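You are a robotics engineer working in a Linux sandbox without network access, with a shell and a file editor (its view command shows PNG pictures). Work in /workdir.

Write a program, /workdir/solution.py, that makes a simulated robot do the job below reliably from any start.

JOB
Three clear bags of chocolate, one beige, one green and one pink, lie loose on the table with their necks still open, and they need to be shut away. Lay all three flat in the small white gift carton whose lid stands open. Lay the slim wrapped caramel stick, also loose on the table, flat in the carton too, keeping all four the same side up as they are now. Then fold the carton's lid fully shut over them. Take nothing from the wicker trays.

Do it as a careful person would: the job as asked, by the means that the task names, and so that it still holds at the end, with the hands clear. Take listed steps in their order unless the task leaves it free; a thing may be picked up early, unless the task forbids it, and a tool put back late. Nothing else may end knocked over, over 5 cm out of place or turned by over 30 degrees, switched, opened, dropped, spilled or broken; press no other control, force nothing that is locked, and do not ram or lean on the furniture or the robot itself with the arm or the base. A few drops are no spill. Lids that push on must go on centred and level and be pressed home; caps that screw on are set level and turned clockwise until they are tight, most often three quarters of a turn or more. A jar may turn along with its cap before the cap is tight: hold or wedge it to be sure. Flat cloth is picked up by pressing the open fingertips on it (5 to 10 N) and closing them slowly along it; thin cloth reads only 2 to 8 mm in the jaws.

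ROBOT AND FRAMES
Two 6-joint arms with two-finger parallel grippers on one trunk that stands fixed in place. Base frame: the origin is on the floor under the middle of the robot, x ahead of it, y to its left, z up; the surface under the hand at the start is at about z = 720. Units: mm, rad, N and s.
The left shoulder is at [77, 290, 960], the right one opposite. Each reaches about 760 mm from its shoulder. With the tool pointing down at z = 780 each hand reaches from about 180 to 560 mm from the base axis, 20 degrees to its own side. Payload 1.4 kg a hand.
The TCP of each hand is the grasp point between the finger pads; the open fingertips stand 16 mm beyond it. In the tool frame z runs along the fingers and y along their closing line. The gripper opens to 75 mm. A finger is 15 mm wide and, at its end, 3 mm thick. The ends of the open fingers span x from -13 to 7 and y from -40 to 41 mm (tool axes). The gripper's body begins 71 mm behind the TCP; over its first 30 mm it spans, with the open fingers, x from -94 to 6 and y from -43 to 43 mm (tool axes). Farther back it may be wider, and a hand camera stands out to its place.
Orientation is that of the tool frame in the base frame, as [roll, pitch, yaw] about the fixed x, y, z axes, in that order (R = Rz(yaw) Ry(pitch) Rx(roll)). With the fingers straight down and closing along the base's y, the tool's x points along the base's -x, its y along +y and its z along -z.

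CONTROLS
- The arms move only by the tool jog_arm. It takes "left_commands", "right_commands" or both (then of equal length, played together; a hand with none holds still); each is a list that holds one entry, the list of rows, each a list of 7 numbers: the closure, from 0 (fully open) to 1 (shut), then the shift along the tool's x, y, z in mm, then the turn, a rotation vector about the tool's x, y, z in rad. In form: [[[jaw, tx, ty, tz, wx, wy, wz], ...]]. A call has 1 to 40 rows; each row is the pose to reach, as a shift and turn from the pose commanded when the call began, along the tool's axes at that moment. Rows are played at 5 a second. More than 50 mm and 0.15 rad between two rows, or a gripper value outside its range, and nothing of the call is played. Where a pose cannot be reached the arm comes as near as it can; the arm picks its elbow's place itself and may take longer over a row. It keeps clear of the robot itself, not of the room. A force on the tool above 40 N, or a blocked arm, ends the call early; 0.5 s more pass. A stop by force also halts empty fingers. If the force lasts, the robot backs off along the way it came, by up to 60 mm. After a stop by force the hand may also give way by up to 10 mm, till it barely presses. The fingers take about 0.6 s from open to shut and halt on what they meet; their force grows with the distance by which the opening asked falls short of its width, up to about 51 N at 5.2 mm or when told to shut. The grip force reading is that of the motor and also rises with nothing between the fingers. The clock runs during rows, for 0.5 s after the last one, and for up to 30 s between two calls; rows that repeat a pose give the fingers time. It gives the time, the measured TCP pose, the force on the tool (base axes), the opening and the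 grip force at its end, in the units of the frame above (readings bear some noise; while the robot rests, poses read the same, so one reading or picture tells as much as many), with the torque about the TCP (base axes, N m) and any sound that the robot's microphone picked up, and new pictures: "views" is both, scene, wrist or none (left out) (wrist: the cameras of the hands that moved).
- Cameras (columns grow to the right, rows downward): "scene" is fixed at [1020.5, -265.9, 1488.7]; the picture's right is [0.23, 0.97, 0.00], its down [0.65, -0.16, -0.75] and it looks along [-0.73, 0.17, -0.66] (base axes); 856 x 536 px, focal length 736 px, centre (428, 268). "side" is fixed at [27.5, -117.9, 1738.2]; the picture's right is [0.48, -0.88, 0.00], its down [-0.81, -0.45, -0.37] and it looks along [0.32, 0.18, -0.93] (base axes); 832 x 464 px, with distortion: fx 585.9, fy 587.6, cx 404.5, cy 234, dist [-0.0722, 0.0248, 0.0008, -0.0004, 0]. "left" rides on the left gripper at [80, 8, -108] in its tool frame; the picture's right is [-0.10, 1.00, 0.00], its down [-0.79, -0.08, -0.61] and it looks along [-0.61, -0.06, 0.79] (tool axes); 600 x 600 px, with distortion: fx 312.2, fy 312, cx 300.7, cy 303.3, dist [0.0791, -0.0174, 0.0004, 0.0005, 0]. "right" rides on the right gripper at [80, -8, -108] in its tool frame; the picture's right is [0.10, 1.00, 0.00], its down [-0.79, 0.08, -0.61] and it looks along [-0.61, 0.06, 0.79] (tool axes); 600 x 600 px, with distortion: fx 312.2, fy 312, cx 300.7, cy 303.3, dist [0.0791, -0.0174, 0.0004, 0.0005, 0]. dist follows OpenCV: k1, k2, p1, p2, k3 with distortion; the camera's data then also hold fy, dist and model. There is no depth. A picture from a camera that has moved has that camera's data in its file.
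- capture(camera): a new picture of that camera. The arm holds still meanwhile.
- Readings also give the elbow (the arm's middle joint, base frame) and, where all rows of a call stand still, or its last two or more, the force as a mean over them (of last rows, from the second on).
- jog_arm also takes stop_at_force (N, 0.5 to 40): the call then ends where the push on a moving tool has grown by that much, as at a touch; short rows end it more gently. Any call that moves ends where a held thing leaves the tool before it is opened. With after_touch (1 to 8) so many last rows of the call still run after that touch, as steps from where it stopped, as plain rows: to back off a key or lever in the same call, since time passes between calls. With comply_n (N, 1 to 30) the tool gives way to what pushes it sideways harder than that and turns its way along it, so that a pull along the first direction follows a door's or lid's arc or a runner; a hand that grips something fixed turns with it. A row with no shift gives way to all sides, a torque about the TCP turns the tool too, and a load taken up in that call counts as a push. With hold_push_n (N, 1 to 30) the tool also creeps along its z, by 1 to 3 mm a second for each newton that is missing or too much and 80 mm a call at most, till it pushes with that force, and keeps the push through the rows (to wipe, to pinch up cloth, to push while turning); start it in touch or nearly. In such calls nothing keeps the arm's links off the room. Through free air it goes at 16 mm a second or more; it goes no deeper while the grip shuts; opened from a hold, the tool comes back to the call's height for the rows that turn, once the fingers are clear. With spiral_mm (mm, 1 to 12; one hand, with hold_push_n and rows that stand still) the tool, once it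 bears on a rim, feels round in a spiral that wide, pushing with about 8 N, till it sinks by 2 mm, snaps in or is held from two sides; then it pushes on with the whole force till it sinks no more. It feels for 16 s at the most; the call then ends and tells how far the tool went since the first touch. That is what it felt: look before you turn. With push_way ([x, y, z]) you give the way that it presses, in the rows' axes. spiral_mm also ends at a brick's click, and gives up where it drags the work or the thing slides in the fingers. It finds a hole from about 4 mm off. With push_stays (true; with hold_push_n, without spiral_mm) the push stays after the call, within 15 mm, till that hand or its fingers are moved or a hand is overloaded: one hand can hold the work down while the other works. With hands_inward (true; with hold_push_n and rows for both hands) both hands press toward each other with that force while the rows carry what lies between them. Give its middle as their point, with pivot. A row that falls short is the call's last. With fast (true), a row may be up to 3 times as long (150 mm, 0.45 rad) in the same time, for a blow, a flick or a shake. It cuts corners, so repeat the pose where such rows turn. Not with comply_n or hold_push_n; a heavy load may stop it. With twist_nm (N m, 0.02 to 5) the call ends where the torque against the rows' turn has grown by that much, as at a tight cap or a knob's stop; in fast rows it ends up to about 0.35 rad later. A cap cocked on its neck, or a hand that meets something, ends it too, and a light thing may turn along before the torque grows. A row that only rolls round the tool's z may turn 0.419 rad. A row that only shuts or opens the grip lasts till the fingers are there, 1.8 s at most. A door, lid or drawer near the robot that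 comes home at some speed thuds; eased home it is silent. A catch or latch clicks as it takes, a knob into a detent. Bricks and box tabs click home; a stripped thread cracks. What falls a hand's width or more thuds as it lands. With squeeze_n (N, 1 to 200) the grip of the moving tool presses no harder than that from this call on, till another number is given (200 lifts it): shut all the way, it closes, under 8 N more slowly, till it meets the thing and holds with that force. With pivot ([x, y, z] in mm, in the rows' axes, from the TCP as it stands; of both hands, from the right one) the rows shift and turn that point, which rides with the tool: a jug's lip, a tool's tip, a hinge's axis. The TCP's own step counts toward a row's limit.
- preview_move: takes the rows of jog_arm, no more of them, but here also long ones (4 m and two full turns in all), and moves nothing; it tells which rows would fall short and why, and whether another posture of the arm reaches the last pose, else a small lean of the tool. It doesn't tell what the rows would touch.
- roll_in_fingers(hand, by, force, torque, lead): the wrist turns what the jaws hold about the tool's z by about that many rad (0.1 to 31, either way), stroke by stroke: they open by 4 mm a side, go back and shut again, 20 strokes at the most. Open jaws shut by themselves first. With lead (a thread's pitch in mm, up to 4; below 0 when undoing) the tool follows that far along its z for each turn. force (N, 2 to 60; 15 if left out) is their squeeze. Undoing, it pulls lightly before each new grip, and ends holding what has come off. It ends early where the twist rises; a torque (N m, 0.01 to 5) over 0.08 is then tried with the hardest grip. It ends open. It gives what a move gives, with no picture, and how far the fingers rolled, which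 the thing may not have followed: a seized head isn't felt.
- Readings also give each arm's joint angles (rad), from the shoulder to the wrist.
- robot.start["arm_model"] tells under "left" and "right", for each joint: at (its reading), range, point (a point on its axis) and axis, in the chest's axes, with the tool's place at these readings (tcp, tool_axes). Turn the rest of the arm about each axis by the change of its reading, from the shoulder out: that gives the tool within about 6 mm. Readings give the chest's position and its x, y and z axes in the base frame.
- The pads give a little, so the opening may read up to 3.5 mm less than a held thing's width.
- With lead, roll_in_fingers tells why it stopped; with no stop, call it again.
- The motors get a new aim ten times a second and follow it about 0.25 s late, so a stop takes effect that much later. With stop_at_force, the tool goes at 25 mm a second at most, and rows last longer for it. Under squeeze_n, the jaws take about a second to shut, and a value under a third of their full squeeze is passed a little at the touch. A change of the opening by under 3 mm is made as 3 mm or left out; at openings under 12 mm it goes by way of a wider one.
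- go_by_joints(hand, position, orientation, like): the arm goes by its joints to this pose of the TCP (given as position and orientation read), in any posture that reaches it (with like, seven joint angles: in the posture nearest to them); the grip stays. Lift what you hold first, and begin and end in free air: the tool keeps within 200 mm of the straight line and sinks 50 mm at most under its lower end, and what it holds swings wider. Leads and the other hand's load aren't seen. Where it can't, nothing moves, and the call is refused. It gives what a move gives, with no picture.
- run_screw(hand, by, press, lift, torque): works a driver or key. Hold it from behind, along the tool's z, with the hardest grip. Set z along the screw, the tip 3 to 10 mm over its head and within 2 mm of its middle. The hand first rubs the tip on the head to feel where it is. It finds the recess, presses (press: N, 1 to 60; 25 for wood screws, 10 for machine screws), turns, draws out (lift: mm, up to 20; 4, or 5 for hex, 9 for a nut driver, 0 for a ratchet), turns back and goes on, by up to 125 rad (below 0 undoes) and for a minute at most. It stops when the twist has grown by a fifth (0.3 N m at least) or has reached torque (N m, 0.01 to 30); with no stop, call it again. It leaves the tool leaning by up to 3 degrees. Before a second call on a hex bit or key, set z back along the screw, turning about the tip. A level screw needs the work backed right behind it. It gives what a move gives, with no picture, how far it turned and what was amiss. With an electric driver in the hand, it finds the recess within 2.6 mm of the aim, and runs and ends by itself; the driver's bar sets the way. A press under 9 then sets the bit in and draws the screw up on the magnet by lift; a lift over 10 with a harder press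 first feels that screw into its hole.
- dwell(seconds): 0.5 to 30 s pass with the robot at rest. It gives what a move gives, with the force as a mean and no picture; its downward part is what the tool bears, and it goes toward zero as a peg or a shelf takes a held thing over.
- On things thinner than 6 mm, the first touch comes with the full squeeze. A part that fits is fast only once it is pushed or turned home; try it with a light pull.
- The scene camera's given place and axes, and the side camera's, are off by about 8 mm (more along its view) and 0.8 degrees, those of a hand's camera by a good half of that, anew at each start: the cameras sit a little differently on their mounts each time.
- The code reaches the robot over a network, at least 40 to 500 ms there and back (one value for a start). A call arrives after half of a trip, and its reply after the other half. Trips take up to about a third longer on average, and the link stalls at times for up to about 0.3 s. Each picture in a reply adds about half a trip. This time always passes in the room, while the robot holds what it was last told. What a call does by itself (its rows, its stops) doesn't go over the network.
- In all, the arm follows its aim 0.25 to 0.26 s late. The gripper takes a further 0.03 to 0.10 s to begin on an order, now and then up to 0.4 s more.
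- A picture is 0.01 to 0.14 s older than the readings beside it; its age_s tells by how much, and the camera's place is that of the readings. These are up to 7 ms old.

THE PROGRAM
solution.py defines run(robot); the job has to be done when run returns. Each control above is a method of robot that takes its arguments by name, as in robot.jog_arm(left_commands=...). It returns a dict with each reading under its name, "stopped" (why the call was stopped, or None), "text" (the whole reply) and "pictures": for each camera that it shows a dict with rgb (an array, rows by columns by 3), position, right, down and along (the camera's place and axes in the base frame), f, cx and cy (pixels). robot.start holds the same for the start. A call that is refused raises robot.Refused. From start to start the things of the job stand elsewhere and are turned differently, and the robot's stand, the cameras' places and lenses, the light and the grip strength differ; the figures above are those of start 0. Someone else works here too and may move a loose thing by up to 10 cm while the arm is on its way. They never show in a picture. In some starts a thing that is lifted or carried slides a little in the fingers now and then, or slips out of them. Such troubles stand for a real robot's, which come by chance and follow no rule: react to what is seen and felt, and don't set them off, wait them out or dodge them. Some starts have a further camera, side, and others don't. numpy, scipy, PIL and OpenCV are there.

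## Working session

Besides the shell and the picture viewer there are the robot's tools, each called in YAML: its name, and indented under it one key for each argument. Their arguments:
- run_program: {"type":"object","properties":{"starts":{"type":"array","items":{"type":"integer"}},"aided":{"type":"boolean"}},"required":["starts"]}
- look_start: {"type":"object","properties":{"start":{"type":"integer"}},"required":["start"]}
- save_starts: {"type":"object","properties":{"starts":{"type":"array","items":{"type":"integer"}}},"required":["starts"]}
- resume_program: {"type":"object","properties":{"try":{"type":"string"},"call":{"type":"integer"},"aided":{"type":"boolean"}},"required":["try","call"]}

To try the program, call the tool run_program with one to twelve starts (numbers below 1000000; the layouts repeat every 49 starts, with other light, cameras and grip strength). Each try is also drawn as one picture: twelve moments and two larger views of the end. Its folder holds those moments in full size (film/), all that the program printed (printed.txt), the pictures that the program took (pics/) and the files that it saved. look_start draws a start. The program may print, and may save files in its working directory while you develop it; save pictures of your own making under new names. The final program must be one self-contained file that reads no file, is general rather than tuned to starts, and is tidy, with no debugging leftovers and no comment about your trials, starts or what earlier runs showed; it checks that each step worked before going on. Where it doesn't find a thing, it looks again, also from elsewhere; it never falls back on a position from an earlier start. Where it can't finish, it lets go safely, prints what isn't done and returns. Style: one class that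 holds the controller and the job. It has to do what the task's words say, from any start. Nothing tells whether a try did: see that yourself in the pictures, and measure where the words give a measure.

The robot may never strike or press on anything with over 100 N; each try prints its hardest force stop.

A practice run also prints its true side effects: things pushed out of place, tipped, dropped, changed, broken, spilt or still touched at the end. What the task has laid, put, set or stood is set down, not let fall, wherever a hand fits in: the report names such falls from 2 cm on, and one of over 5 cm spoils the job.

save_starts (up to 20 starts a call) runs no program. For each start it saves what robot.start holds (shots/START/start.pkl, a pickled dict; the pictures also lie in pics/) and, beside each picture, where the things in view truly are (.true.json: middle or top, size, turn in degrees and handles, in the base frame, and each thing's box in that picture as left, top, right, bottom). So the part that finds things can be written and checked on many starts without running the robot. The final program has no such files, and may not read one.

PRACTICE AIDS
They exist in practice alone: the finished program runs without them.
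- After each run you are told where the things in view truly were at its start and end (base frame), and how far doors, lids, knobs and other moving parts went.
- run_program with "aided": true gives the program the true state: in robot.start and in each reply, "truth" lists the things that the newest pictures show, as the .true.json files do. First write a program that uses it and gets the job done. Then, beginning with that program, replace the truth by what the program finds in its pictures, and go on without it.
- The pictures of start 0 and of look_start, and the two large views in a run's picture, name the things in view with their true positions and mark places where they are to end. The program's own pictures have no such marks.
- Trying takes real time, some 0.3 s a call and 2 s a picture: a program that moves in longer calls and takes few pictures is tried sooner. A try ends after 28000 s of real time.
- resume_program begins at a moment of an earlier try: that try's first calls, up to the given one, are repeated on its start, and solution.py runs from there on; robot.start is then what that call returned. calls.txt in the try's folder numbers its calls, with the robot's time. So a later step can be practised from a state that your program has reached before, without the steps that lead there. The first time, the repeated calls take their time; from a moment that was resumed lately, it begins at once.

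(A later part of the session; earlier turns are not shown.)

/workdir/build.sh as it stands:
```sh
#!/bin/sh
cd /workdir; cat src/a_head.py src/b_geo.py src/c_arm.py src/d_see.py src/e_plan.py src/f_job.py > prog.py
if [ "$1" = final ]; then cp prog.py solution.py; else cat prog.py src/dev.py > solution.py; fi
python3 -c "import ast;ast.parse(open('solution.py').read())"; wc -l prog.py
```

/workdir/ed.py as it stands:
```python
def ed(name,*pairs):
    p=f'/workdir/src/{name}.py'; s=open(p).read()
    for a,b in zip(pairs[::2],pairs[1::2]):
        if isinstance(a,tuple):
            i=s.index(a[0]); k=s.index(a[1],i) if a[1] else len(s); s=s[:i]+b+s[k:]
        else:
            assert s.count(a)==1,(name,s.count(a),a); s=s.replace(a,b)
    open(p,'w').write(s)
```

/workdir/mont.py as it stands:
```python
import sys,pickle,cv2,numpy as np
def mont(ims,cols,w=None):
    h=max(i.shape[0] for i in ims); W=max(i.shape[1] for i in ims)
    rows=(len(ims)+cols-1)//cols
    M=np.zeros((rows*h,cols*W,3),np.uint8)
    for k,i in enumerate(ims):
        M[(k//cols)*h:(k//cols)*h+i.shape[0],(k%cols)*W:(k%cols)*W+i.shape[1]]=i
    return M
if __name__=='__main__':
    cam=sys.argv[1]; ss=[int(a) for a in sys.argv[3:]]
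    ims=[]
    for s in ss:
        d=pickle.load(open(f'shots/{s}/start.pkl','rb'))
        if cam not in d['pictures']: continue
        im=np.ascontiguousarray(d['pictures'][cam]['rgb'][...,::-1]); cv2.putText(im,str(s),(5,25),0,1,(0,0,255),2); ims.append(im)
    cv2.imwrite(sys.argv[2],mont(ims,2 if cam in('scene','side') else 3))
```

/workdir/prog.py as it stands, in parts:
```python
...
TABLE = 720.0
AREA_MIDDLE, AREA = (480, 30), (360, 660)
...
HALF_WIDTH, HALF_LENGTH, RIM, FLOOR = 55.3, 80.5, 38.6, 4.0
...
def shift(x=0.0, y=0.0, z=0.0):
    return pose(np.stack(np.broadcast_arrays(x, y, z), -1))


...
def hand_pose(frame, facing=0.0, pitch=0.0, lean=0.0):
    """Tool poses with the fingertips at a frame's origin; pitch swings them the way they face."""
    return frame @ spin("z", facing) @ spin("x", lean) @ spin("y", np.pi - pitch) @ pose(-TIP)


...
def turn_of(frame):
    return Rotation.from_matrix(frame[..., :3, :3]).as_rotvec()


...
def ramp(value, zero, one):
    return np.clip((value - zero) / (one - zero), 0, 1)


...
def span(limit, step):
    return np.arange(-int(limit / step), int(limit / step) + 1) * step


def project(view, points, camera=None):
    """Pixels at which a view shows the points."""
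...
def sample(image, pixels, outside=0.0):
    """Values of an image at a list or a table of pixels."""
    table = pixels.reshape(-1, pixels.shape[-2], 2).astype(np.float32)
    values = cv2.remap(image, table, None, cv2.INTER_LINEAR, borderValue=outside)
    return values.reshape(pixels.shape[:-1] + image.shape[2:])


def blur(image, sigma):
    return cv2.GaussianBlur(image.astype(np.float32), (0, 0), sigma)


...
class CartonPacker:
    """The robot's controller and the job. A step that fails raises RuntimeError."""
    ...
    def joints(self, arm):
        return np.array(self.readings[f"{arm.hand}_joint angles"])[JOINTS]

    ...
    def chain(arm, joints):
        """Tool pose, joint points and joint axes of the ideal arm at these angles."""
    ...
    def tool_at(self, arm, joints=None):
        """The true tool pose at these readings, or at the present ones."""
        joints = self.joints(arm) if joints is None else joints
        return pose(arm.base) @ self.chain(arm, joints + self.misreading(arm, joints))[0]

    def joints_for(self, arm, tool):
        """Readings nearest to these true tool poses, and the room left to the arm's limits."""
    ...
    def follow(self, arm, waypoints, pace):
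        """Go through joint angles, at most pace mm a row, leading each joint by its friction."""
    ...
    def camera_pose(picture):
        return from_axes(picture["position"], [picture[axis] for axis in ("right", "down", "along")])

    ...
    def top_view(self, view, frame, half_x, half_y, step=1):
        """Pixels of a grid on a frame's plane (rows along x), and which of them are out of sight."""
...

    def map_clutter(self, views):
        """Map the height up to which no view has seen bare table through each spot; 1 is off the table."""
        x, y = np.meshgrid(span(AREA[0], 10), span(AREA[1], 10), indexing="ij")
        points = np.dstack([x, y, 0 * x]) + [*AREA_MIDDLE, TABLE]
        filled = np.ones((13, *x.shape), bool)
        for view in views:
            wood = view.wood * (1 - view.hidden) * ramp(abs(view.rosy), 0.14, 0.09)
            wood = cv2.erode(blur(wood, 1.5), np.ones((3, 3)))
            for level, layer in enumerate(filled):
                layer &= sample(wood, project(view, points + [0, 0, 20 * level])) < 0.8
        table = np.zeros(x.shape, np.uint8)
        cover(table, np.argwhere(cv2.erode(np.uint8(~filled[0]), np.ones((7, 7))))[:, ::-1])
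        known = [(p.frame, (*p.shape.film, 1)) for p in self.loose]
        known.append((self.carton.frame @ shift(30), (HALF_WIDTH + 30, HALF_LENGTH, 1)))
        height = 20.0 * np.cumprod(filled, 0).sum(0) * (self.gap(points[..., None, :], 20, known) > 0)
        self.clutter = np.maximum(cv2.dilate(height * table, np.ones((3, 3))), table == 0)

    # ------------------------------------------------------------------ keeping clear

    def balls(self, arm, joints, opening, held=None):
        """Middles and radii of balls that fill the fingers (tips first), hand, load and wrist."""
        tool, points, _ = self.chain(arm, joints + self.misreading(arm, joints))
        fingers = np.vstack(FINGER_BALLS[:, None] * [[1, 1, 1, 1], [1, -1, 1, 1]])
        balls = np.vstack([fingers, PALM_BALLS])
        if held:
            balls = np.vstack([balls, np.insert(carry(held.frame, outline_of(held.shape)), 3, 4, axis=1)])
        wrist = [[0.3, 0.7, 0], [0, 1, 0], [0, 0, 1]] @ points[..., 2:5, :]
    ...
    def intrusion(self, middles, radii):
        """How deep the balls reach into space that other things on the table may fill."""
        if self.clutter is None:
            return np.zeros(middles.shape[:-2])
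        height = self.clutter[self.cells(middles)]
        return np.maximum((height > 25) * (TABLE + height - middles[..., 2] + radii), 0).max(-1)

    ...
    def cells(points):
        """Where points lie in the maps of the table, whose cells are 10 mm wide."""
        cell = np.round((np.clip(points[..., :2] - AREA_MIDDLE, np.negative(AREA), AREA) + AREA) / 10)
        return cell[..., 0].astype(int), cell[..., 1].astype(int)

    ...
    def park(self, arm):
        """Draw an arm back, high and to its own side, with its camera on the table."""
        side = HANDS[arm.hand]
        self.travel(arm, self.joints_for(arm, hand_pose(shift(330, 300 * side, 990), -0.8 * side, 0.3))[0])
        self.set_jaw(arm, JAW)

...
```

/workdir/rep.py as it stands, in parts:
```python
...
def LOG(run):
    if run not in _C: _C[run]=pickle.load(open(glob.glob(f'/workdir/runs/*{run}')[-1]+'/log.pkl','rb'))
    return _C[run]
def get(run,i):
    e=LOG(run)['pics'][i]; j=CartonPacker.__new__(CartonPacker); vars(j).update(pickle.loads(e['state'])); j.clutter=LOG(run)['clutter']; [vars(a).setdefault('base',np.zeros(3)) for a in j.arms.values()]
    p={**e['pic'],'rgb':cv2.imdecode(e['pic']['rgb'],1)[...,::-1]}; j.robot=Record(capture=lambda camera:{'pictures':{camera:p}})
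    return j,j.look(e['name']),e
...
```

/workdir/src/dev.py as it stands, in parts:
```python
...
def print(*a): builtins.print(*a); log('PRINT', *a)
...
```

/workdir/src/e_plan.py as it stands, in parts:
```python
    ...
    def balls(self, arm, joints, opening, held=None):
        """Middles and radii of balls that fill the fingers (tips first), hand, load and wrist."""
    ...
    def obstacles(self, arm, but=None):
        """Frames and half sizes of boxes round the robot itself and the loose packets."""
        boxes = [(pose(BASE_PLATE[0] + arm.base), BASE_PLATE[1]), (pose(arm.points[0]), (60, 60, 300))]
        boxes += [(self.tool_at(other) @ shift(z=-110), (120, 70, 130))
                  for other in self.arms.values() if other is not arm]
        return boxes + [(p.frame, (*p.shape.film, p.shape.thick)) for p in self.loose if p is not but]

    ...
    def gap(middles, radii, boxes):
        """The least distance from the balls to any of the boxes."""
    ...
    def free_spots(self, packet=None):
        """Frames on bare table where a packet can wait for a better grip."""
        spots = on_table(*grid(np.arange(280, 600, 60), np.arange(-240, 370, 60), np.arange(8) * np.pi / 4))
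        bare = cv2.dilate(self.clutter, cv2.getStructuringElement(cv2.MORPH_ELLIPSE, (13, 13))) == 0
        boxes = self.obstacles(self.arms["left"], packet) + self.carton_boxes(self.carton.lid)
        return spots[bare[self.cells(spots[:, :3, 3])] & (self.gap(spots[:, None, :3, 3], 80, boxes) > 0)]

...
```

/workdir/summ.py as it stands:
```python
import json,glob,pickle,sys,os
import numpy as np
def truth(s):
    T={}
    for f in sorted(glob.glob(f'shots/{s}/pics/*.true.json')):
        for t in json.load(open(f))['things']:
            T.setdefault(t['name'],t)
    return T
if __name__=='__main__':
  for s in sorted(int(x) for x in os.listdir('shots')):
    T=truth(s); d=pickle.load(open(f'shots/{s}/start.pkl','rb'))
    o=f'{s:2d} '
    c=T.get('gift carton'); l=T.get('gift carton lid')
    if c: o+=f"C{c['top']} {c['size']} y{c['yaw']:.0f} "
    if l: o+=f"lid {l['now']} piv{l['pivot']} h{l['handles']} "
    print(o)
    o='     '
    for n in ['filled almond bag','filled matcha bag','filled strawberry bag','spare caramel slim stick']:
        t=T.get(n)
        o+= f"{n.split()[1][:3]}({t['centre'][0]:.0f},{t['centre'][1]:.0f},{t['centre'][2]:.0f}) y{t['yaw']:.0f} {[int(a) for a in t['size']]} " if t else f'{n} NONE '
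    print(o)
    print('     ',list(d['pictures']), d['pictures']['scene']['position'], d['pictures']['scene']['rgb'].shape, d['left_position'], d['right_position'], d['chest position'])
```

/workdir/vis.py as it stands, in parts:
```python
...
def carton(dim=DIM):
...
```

View /workdir/runs/010_start1/film.png

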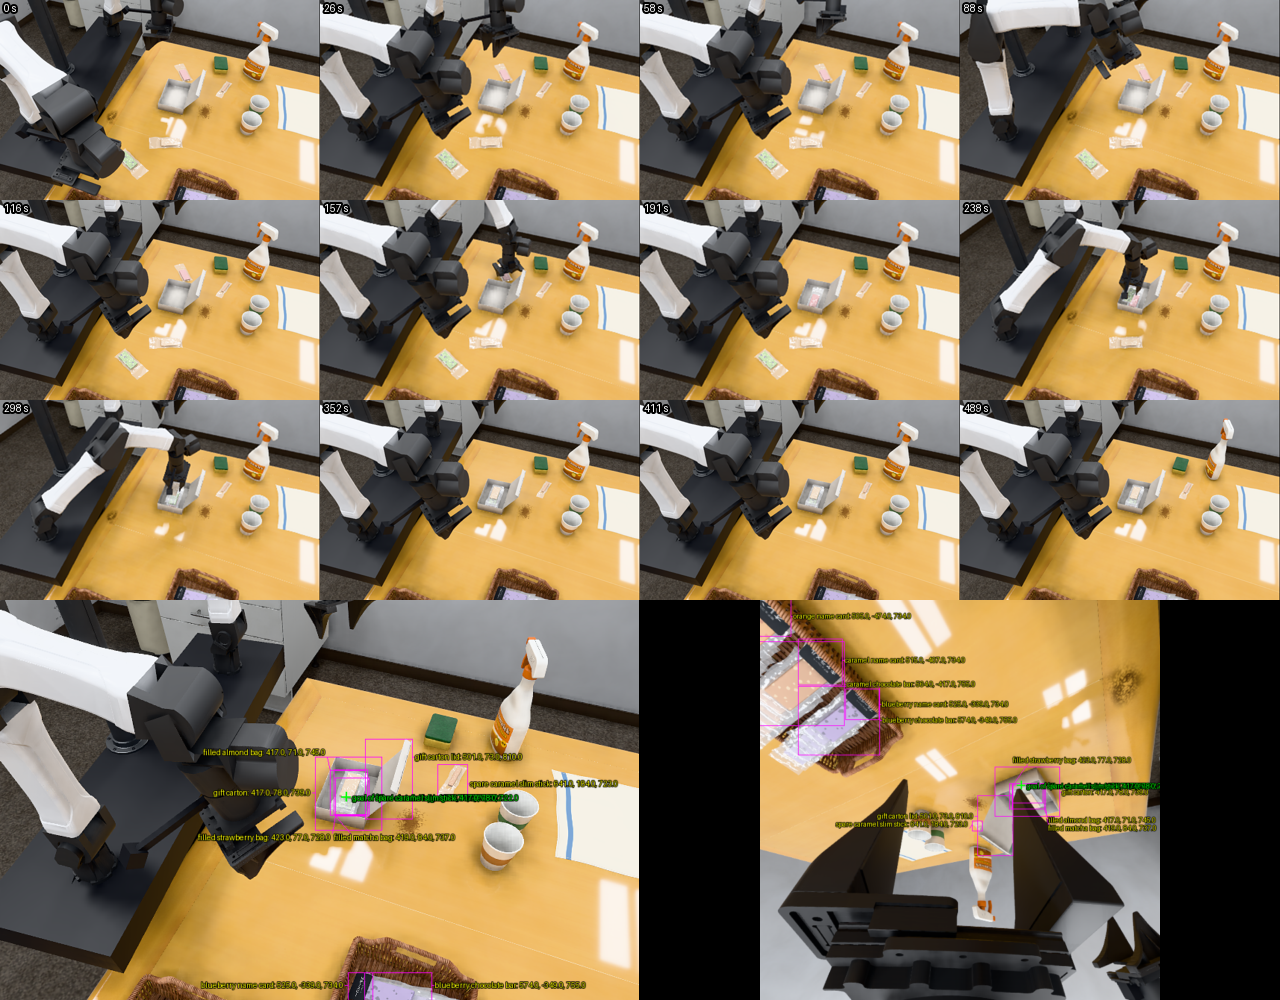

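```bash
cd /workdir && cat > L.sh <<'E'
#!/bin/bash
# L.sh run pattern before after
grep -v "track_carton\|attempt\|PRINT.*was stopped" /workdir/runs/*$1/out.txt | grep -B$3 -A$4 -m${5:-1} "$2" | sed 's/fit_packet //; s/ tilt0//; s/ sz[78]//; s/  */ /g; s/ c0.00//; s/ rot\[[^]]*\]//' | cut -c1-${W:-160}
E
chmod +x L.sh; W=260 ./L.sh 010_start18 "stays 44" 7 12; echo; ./L.sh 010_start4 "missed" 6 6; echo;  ./L.sh 010_start20 "not where" 4 18; echo; ./L.sh 010_start28 "not where" 4 1
```

```text
[38] p18 refind o0.53 s0.79 r0.19 t1.24 moved[-0.1 -2. 0. ]/-1.5 ERR strawberry [1.9 0.7 0. ]/-1.5
[38] plan_grip 0.0 left p7 s0 l0 a-12 w70 
[40] TEXT None ["left hand out of reach, approached as far as the arm can: row 11 (row 11: the arm would meet the robot's body; short by 13.0 mm and 0.0 rad)"]
[41] p19 refind o0.43 s0.84 r0.20 t1.18 moved[0. 0. 0.]/0.0 ERR strawberry [1.9 0.7 0. ]/-1.5
[42] TEXT None ["left hand out of reach, approached as far as the arm can: row 1 (row 1: the arm would meet the robot's body; short by 4.0 mm and 0.017 rad)"]
[43] TEXT None ["left hand out of reach, approached as far as the arm can: row 1 (row 1: the arm would meet the robot's body; short by 4.0 mm and 0.0 rad)"]
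[44] TEXT None ["left hand out of reach, approached as far as the arm can: row 1 (row 1: the arm would meet the robot's body; short by 4.0 mm and 0.0 rad)"]
[44] PRINT Setback: the left hand stays 44 mm from its aim.
[50] note_packets p23 bag 2.38 [266. 194.] | bag 2.28 [ 240. -141.] | bag 2.19 [ 217. -237.] | car 2.13 [420. 87.] | car 1.29 [769. 357.]
[50] plan_grip 0.0 left p7 s0 l0 a-12 w70 
[52] p24 refind o0.48 s0.89 r0.19 t1.32 moved[-1.1 -2. 0. ]/-1.5 ERR strawberry [0.9 0.7 0. ]/-1.5
[52] plan_grip 0.0 left p7 s0 l0 a-12 w70 
[55] p25 refind o0.47 s0.69 r0.19 t1.09 moved[-1.2 1.9 0. ]/4.5 ERR strawberry [-0.2 2.6 0. ]/3.0
[57] lower h1.9 d[-0.8 -0.9] F[-0.9, 2.2, 17.8]
[58] set_jaw w66.2
[61] p26 pick o0.53 s0.78 r0.19 c0.91 t1.71 moved[ 0. -0. 0.]/-1.5 ERR strawberry [-0.9 2. 1.2]/-0.1
[63] p27 lay o0.11 s0.85 r0.19 c0.90 t1.31 moved[0. 0. 0.]/0.0 ERR strawberry [-1.4 -0.1 0.9]/0.2 tilt1
[63] fit_carton p27 left met65 share0.94 lid121.0 ERR [ 1.1 -2.2 1.7]/-0.4
[67] lower h1.8 d[-1.1 -1.1] F[-4.0, 4.8, 5.7]
[72] p28 lay o0.00 s0.95 r0.19 c0.98 t1.47 moved[2. 0. 0.]/0.0 ERR strawberry [1.1 1.4 0. ]/-0.7

[67] plan_grip 0.0 right p7 s0 l0 a-12 w70 
[69] p28 refind o0.52 s0.76 r0.05 t1.18 moved[-1. -2. 0.]/0.0 ERR almond [0.5 0.2 0. ]/0.5
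[69] plan_grip 0.0 right p7 s0 l0 a-12 w70 
[72] p29 refind o0.49 s0.65 r0.05 t1.07 moved[-1. -0. 0.]/1.5 ERR almond [-0.5 0.2 0. ]/2.0
[74] lower h0.3 d[ 0.4 -0.2] F[-5.1, -6.0, 26.4]
[75] set_jaw w67.9
[76] PRINT Setback: the right hand has missed the bag.
[85] fit_carton p33 side met117 share0.74 lid121.0 ERR [-3.8 -0.3 0.5]/-0.2
[85] note_packets p33 bag 2.32 [ 239. -282.] | bag 2.29 [ 424. -216.] | car 2.15 [489. 241.]
[85] plan_grip 0.0 right p7 s0 l0 a-12 w70 
[87] p34 refind o0.60 s0.67 r0.05 t1.17 moved[-1. -1. 0.]/1.5 ERR almond [1.2 1.2 0. ]/2.0
[87] plan_grip 0.0 right p7 s0 l0 a-12 w70 
[90] p35 refind o0.44 s0.67 r0.05 t1.05 moved[-3. 0. 0.]/-0.0 ERR almond [-1.8 1.1 0. ]/2.0

[37] plan_grip 0.0 right p7 s0 l0 a-12 w70 
[39] p18 refind o0.56 s0.88 r-0.16 t1.36 moved[-1. -1. 0.]/1.5 ERR matcha [-0.2 -1.1 0. ]/1.0
[39] plan_grip 0.0 right p7 s0 l0 a-12 w70 
[42] p19 refind o0.09 s0.28 r-0.04 t0.35 moved[-13.2 -14.7 0. ]/3.0 ERR matcha [14.2 40. 0. ]/5.0
[42] PRINT Setback: the bag is not where it was seen.
[49] note_packets p23 bag 2.27 [ 344. -288.] | car 2.20 [574. 309.] | bag 2.19 [259. 208.] | bag 2.09 [ 198. -234.] | car 1.28 [514. 105.]
[49] plan_grip 0.4 left p-7 s0 l0 a-12 w70 
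[51] p24 refind o0.42 s0.81 r0.20 t1.15 moved[ 0. -2. 0.]/-0.0 ERR strawberry [-1.4 -0.7 0. ]/-2.0
[51] plan_grip 0.5 left p-7 s-10 l0 a-12 w74 
[54] p25 refind o0.34 s0.74 r0.20 t1.03 moved[-1.1 1.9 0. ]/3.0 ERR strawberry [-2.4 1.3 0. ]/1.0
[56] lower h4.3 d[ 0.2 -0.9] F[0.5, 0.6, 15.9]
[57] set_jaw w62.1
[60] p26 pick o0.52 s0.84 r0.20 c0.95 t1.79 moved[-5. -0.3 0. ]/3.0 ERR strawberry [-4.9 -0.2 4.9]/-1.5 tilt1
[62] p27 lay o0.00 s0.97 r0.20 c0.77 t1.31 moved[ 1. -0. 0.]/-0.0 ERR strawberry [-2.6 0.5 2.3]/-1.3 tilt1
[62] fit_carton p27 left met57 share1.00 lid121.0 ERR [-0.5 -3.1 1.2]/-0.5
[68] lower h2.0 d[1.3 0.6] F[-2.9, 2.6, 5.5]
[73] p28 lay o0.00 s0.95 r0.20 c0.97 t1.47 moved[2.1 1.9 0. ]/-1.5 ERR strawberry [1.1 2.1 0. ]/-1.1
[73] count_in True [-1.4 6.2 4. ]/88.4 carton ERR [ 3.5 -3.7 0. ]/-0.5
[78] note_packets p32 bag 2.27 [ 344. -288.] | car 2.20 [574. 309.] | bag 2.09 [ 198. -234.]
[78] plan_grip 1.0 right p38 s-10 l0 a-12 w74 
[80] p33 refind o0.53 s0.87 r-0.15 t1.33 moved[-1.9 -2.1 0. ]/3.0 ERR matcha [-1.2 -2.1 0. ]/2.0
[80] plan_grip 1.5 right p38 s-20 l0 a-12 w75 
[82] p34 refind o0.49 s0.74 r-0.14 t1.16 moved[ 1. -0. 0.]/-0.0 ERR matcha [-0.2 -2. 0. ]/2.0

[97] plan_grip 3.0 left p-30 s0 l0 a-12 w70 
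[99] p36 refind o0.52 s0.85 r0.22 t1.27 moved[ 1. -1. 0.]/1.5 ERR strawberry [-2.1 3.6 0. ]/2.5
[99] plan_grip 2.8 left p-15 s10 l0 a20 w74 
[102] p37 refind o0.16 s0.56 r0.23 t0.68 moved[13.2 14.7 0. ]/-177.0 ERR strawberry [-41.6 -2.2 0. ]/-173.5
[102] PRINT Setback: the bag is not where it was seen.
[109] note_packets p41 car 2.28 [563. 358.] | bag 2.18 [262. 371.]
```

```bash
cd /workdir && W=130 ./L.sh 010_start20 "passed its" 7 0; echo; grep -h "lower" runs/010_*/out.txt | awk '{print $3, $NF}' | tr -d ']h' | tr '\n' ';'; echo; grep -h "calibrate n" runs/010_*/out.txt | cut -c1-120; python3 - <<'E'
from rep import *
j,v,e=get('010_start18',19); a=j.arms['left']; q=j.joints(a); print(q,j.tool_at(a)[:3,3],j.chain(a,q)[0][:3,3],a.base)
m,r=j.balls(a,q,70.); print([j.gap(m,r,[b]).round(1) for b in j.obstacles(a)[:3]])
for run in('010_start1','010_start28','010_start7'):
    P=LOG(run)['pics']; print([ (k,e['name'],e['why']) for k,e in enumerate(P)][12:17])
ims=[]
for run in ('010_start1','010_start28','010_start7'):
    P=LOG(run)['pics']; i=[k for k,e in enumerate(P) if e['name'] in('scene','side')][1]; j,v,e=get(run,i); j.carton=Record(frame=shift(-900),lid=0)
    px,h=j.top_view(v,shift(*AREA_MIDDLE,TABLE),*AREA,2); im=sample(v.rgb,px)[...,::-1].astype(np.uint8); c=LOG(run)['clutter']
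    m=cv2.applyColorMap(cv2.resize(c.clip(0,255).astype(np.uint8),im.shape[1::-1],interpolation=0),cv2.COLORMAP_JET); m[cv2.resize((c==1).astype(np.uint8),im.shape[1::-1],interpolation=0)>0]=90
    ims+=[im,m]
cv2.imwrite('v/a.png',cv2.resize(mont(ims,2),None,fx=.7,fy=.7))
from summ import truth
print([ (s,[int(x) for x in truth(s)['spray bottle']['centre'][:2]]) for s in range(30) if 'spray bottle' in truth(s)], truth(1)['spray bottle'])
E
```

```text
[117] count_in True [-2.2 7.7 12.5]/90.3 carton ERR [ 0.4 -2. 0. ]/-0.3
[122] note_packets p47 car 2.19 [574. 309.] | bag 2.08 [ 198. -234.]
[122] plan_grip 6.1 right p-30 s20 l0 a-28 w75 RELAY [ 340. -180. 720.]/135.0
[124] p48 refind o0.34 s0.72 r0.04 t1.02 moved[ 3. -1. 0.]/0.0 ERR almond [2.3 2.3 0. ]/-1.0
[124] plan_grip 6.5 right p-30 s20 l0 a-28 w75 RELAY [ 280. -180. 720.]/135.0
[126] p49 refind o0.40 s0.64 r0.05 t1.00 moved[-3. 0.1 0. ]/-1.5 ERR almond [-0.7 2.5 0. ]/-2.5
[129] slide miss[-0.3 0.9 5.6]
[130] TEXT stopped in row 7 (right hand): the force on the tool passed its limit at 55 N (the readings are from after the stop); t

2.6 8.1;3.7 3.8;1.0 19.7;1.2 1.4;-0.1 6.6;0.0 3.3;13.8 8.1;11.8 7.5;14.5 7.1;12.5 3.5;16.6 9.1;1.9 17.8;1.8 5.7;5.4 10.3;9.6 6.4;1.5 18.1;2.8 11.6;1.3 4.3;5.5 5.9;0.2 5.7;-0.2 5.8;-6.0 0.3;-7.6 2.2;-5.3 1.5;-5.3 1.7;4.3 15.9;2.0 5.5;1.0 23.7;-0.1 12.0;0.6 3.6;5.1 11.0;5.6 7.7;0.4 15.5;0.9 5.5;-1.0 3.1;0.4 2.5;2.3 6.7;4.1 5.2;1.5 14.6;4.1 5.0;1.9 5.7;3.1 11.3;1.0 4.4;-1.2 5.2;-4.0 12.5;0.6 14.3;1.6 12.0;1.8 6.1;0.3 26.4;0.3 24.5;0.9 6.1;1.1 5.5;0.8 5.0;0.8 6.3;0.4 4.6;0.8 7.0;3.1 10.2;3.4 4.2;1.3 5.4;2.3 5.1;0.3 7.1;1.3 6.1;5.6 10.2;1.9 4.5;-0.3 3.5;0.5 13.8;7.7 9.3;2.9 3.2;3.3 4.6;
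[32] calibrate n10 miss[1.3 2.3 1.5 1.1 0.4 1.6 0.9 0.5 2.8 1.6] ERR [ 1.2 -1.3  0. ]/-0.0
[30] calibrate n10 miss[1.6 2.1 0.8 1.4 0.6 2.1 1.  2.2 1.  1.7] ERR [-0.9  0.3  0. ]/0.1
[31] calibrate n10 miss[1.3 0.9 3.3 1.6 1.8 0.9 0.4 0.7 0.8 1.3] ERR [-0.1 -0.2  0. ]/-0.0
[30] calibrate n10 miss[0.7 1.7 0.8 0.5 1.  3.3 0.6 1.6 3.5 1.3] ERR [-0.5  0.2  0. ]/0.3
[33] calibrate n10 miss[1.8 2.  2.5 1.3 1.9 2.2 1.2 1.6 0.9 0.8] ERR [-3.6 -0.4  0. ]/-0.3
[27] calibrate n10 miss[1.8 0.8 1.2 1.7 0.9 2.2 1.3 2.5 2.6 1.9] ERR [-4.4 -0.3  0. ]/-0.1
[ 0.62  0.17  2.44  0.6   1.45 -1.74] [257.87 182.59 798.36] [261.64 185.21 795.24] [-12.22   4.6    4.49]
[np.float64(17.7), np.float64(58.2), np.float64(278.8)]
[(12, 'right', 'calibrate'), (13, 'right', 'calibrate'), (14, 'scene', 'prepare'), (15, 'side', 'prepare'), (16, 'scene', 'survey')]
[(12, 'scene', 'prepare'), (13, 'side', 'prepare'), (14, 'scene', 'survey'), (15, 'side', 'survey'), (16, 'left', 'survey')]
[(12, 'scene', 'prepare'), (13, 'side', 'prepare'), (14, 'scene', 'survey'), (15, 'side', 'survey'), (16, 'left', 'survey')]Traceback (most recent call last):
  File "<stdin>", line 14, in <module>
KeyError: 'spray bottle'
```

View /workdir/v/a.png

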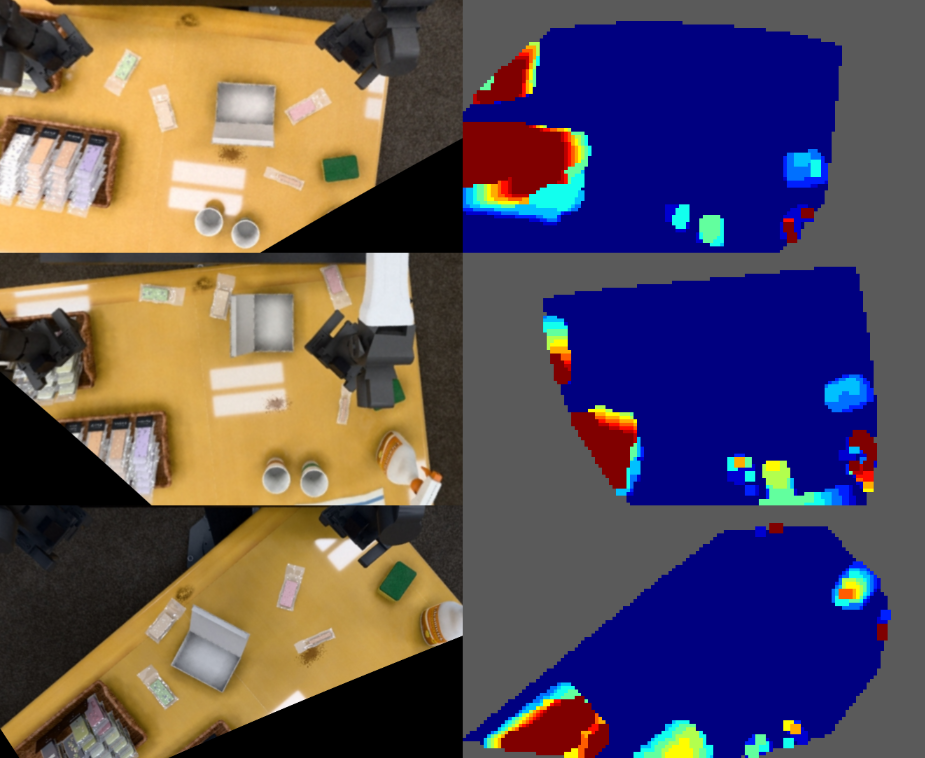

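```bash
cd /workdir && python3 - <<'E'
from ed import ed
ed('d_see',('    def map_clutter',None),'''    def map_clutter(self, views):
        """Map how high other things may stand on each spot: as far as no view sees table through it.

        The robot's side of the table's near edge is free, and is marked with a height of 1.
        """
        x, y = np.meshgrid(span(AREA[0], 10), span(AREA[1], 10), indexing="ij")
        spots = np.dstack([x, y, 0 * x]) + [*AREA_MIDDLE, TABLE]
        points, bare, covered = spots + np.arange(14)[:, None, None, None] * [0, 0, 20], 0, 0
        for view in views:
            wood = view.wood * (1 - view.hidden) * ramp(abs(view.rosy), 0.14, 0.09)
            wood = cv2.dilate(cv2.erode(blur(wood, 1.5), np.ones((9, 9))), np.ones((7, 7)))
            pixels = project(view, points)
            bare = bare + (sample(wood, pixels) > 0.8)
            covered = covered + (sample(wood + view.hidden, pixels[0], 1.0) < 0.5)
        table = bare[0] > 0.3 * covered
        known = [(p.frame, (*p.shape.film, 1)) for p in self.loose if p.score > 1.5]
        known.append((self.carton.frame @ shift(30), (HALF_WIDTH + 40, HALF_LENGTH + 10, 1)))
        height = 20.0 * (bare == 0).sum(0) * ~table * (self.gap(spots[..., None, :], 25, known) > 0)
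        height[(bare[:3] > 0).all(0) | (bare[1:4] > 0).all(0)] = 0
        corners = cv2.approxPolyDP(cv2.convexHull(np.float32(spots[table][:, :2])), 20, True)[:, 0]
        outward = (np.roll(corners, -1, 0) - corners)[:, ::-1] * [1, -1]
        edge = outward[:, 0].argmin()
        near = (spots[..., :2] - corners[edge]) @ outward[edge] > -45 * norm(outward[edge])
        height[near] = 1
        self.clutter = np.maximum(cv2.dilate(height, np.ones((3, 3))), ~table * 0.5)
''')
ed('e_plan',"(13, 13))) == 0","(13, 13))) < 1")
E
./build.sh; cat > t13.py <<'E'
from rep import *
def views(run):
    P=LOG(run)['pics']; k=[i for i,e in enumerate(P) if e['why']=='survey'][0]; J=get(run,k)[0]; V=[]
    for i,e in enumerate(P[:k]):
        if e['why']=='calibrate' or i>2:
            j,v,e=get(run,i)
            v.camera=J.tool_at(J.arms[v.name],v.joints)@J.arms[v.name].mount if v.hand else J.nudges[v.name]@J.camera_pose(e['pic']); V.append(v)
    return J,V
def one(run):
    j,V=views(run); j.map_clutter(V); c=j.clutter; j.carton=Record(frame=shift(-900),lid=0); pickle.dump(c,open(f'/tmp/clutter{run.split("start")[1]}.pkl','wb'))
    v=[v for v in V if v.name=='scene'][0]; v=V[-1]; px,h=j.top_view(v,shift(*AREA_MIDDLE,TABLE),*AREA,3); im=sample(v.rgb,px)[...,::-1].astype(np.uint8)
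    m=cv2.applyColorMap(cv2.resize(c.clip(0,255).astype(np.uint8),im.shape[1::-1],interpolation=0),cv2.COLORMAP_JET); m[cv2.resize((c==1).astype(np.uint8),im.shape[1::-1],interpolation=0)>0]=90
    return [im,m]
if __name__=='__main__':
    from multiprocessing import Pool
    cv2.imwrite('v/a.png',cv2.resize(mont(sum(Pool(2).map(one,sys.argv[1:],1),[]),4),None,fx=.8,fy=.8))
E
python3 t13.py 010_start{1,4,7,18,20,28}
```

```text
1276 prog.py
```

View /workdir/v/a.png

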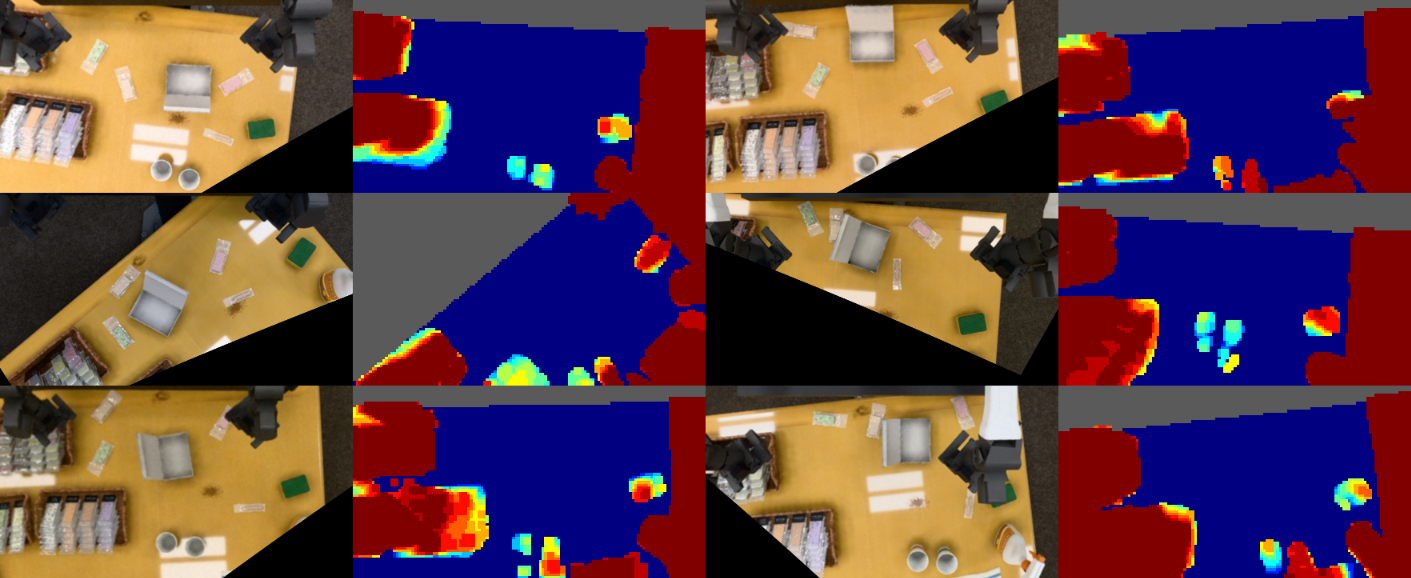

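```bash
cd /workdir && python3 - <<'E'
from ed import ed
ed('d_see',('        height[near] = 1',None),'''        layers = [~table] + [(height > 20 * level) & ~near for level in range(1, 15)]
        self.clutter = 10 * np.array([cv2.distanceTransform(np.uint8(~layer), cv2.DIST_L2, 5).clip(0, 99)
                                      - cv2.distanceTransform(np.uint8(layer), cv2.DIST_L2, 5) for layer in layers])
''',
('        """Map how high other things','        x, y = np.meshgrid(span(AREA[0]'),'''        """Map, in layers of 20 mm, the distance to space that other things may fill.

        That is where no view sees the table, save on the robot's side of the table's near edge.
        """
''')
ed('e_plan',("        height = self.clutter[self.cells(middles)]","    @staticmethod\n    def cells"),'''        level = np.clip((middles[..., 2] - radii - TABLE) // 20, 1, 14).astype(int)
        depth = radii + 12 + level - self.clutter[(level, *self.cells(middles))]
        return (np.maximum(depth, 0) * np.where(level < 4, 1, 0.5)).max(-1)

''',
("        bare = cv2.dilate(self.clutter","        boxes = self.obstacles(self.arms"),"        bare = self.clutter[0][self.cells(spots[:, :3, 3])] > 70\n",
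"spots[bare[self.cells(spots[:, :3, 3])] & ","spots[bare & ",
"intrusion / 10","intrusion / 5","8 * self.intrusion(middles, radii).max(1)","20 * (intrusion.max(1) + 2 * intrusion.mean(1))",
"        cost = gone[:, -1] + 15","        intrusion = self.intrusion(middles, radii)\n        cost = gone[:, -1] + 15",
"        return cost, lack.max(1)\n","        return cost, np.maximum(lack.max(1), (intrusion.max(1) - intrusion[:, [0, -1]].max(1)) / 2)\n",
"            good &= norm((middles - arm.points[0])[..., :2], axis=-1).max(1) < 460\n","            good &= norm((middles - arm.points[0])[..., :2], axis=-1).max(1) < 460\n            good &= abs(middles[..., 1]).max(1) < 360\n",
"How deep the balls reach into space that other things on the table may fill.","How deep the balls reach into space that other things may fill; high up, that counts half.")
ed('f_job','300 * side, 990)','300 * side, 1005)')
E
./build.sh; cat prog.py > solution.py; cat >> solution.py <<'E'
import pickle,re
def run(robot):
    j=CartonPacker(robot); a=j.arms['left']; j.park(j.arms['right']); R=np.random.default_rng(1); out=[]
    for facing in (0,.8,1.5,2.0,2.4,-.8,-1.6,-2.2):
        q=j.joints_for(a,hand_pose(shift(400,290+np.sign(facing)*200*(abs(facing)>1.9),900),facing))[0]
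        j.follow(a,[q],36); T=j.chain(a,j.joints(a)+a.lead)[0]
        for k in range(45):
            pan=R.uniform(-1.0,.5); tool=None
            for _ in range(200):
                z=R.uniform(720,900); pitch=R.uniform(-.8,.6); f=pan+R.uniform(-2.1,2.1); lean=R.uniform(-.1,.1)
                A,B=(hand_pose(shift(77+r*np.cos(pan),290+r*np.sin(pan),z),f,pitch,lean) for r in(350,100))
                if j.joints_for(a,A)[1]>.05 and abs(f-facing)<1.2: tool=1; break
            if not tool: continue
            P=inv(T)@np.array([A,B]); r=robot.preview_move(left_commands=[np.c_[[.07,.07],P[:,:3,3],turn_of(P)].tolist()]); out.append((A,B,r['text']))
    pickle.dump((a,out),open('prev.pkl','wb')); print(len(out),out[0][2][:400])
E
```

```text
1280 prog.py
```

run_program:
  starts: [0]
  aided: true

```text
start 0: the program ran to its end; ended at 81 s after 368 calls; force stops 0; side effects: none; picture: runs/011_start0/film.png
truly, at the start (base frame, mm): filled almond bag middle [447.0, -143.0, 724.0], turned -49.0 degrees; gift carton top [327.0, 29.0, 722.0], turned -52.0 degrees; filled matcha bag middle [320.0, -224.0, 724.0], turned 28.0 degrees; filled strawberry bag middle [353.0, 208.0, 724.0], turned -82.0 degrees; spare caramel slim stick middle [586.0, 219.0, 723.0], turned 42.0 degrees; gift carton lid middle [379.0, -38.0, 810.0], turned to 120.1 degrees (shut 0.0, open 150.0); cake menu card middle [352.0, -454.0, 757.0], turned -85.0 degrees; pistachio cake middle [394.0, -461.0, 761.0], turned -85.0 degrees; berry cake middle [382.0, -406.0, 760.0], turned -84.0 degrees; tart menu card middle [362.0, -552.0, 749.0], turned -85.0 degrees; pistachio cake middle [424.0, -458.0, 761.0], turned -85.0 degrees; berry cake middle [411.0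, -403.0, 759.0], turned -85.0 degrees; milk tart middle [403.0, -567.0, 760.0], turned -85.0 degrees; dark cake middle [438.0, -510.0, 757.0], turned -84.0 degrees; white cake middle [454.0, -450.0, 762.0], turned -85.0 degrees; lemon cake middle [447.0, -396.0, 762.0], turned -84.0 degrees
truly, at the end (base frame, mm): filled almond bag middle [447.0, -143.0, 724.0], turned -49.0 degrees; gift carton top [327.0, 29.0, 722.0], turned -52.0 degrees; filled matcha bag middle [320.0, -224.0, 724.0], turned 28.0 degrees; filled strawberry bag middle [353.0, 208.0, 724.0], turned -82.0 degrees; spare caramel slim stick middle [586.0, 219.0, 723.0], turned 42.0 degrees; gift carton lid middle [379.0, -38.0, 810.0], turned to 120.1 degrees (shut 0.0, open 150.0); gift carton middle [327.0, 29.0, 739.0], turned -52.0 degrees; berry cake middle [382.0, -406.0, 760.0], turned -84.0 degrees; berry cake middle [411.0, -403.0, 759.0], turned -85.0 degrees; lemon cake middle [447.0, -396.0, 762.0], turned -84.0 degrees; cake menu card middle [352.0, -454.0, 757.0], turned -85.0 degrees; lemon cake middle [476.0, -391.0, 762.0], turned -85.0 degrees; pistachio cake middle [394.0, -461.0, 761.0], turned -85.0 degrees; pistachio cake middle [424.0, -458.0, 761.0], turned -85.0 degrees; white cake middle [454.0, -450.0, 762.0], turned -85.0 degrees; lemon cake middle [506.0, -388.0, 764.0], turned -85.0 degrees
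truly, parts that move: gift carton lid turns from 0 (shut) to 150 (open) degrees: 120.1 at the start, 120.1 to 120.1 on the way, 120.1 at the end
358 left hand would fall short: row 2 (row 2: the arm would meet the robot's body; short by 48.0 mm and 0.0 rad; no clear posture reaches the last pose from here)
```

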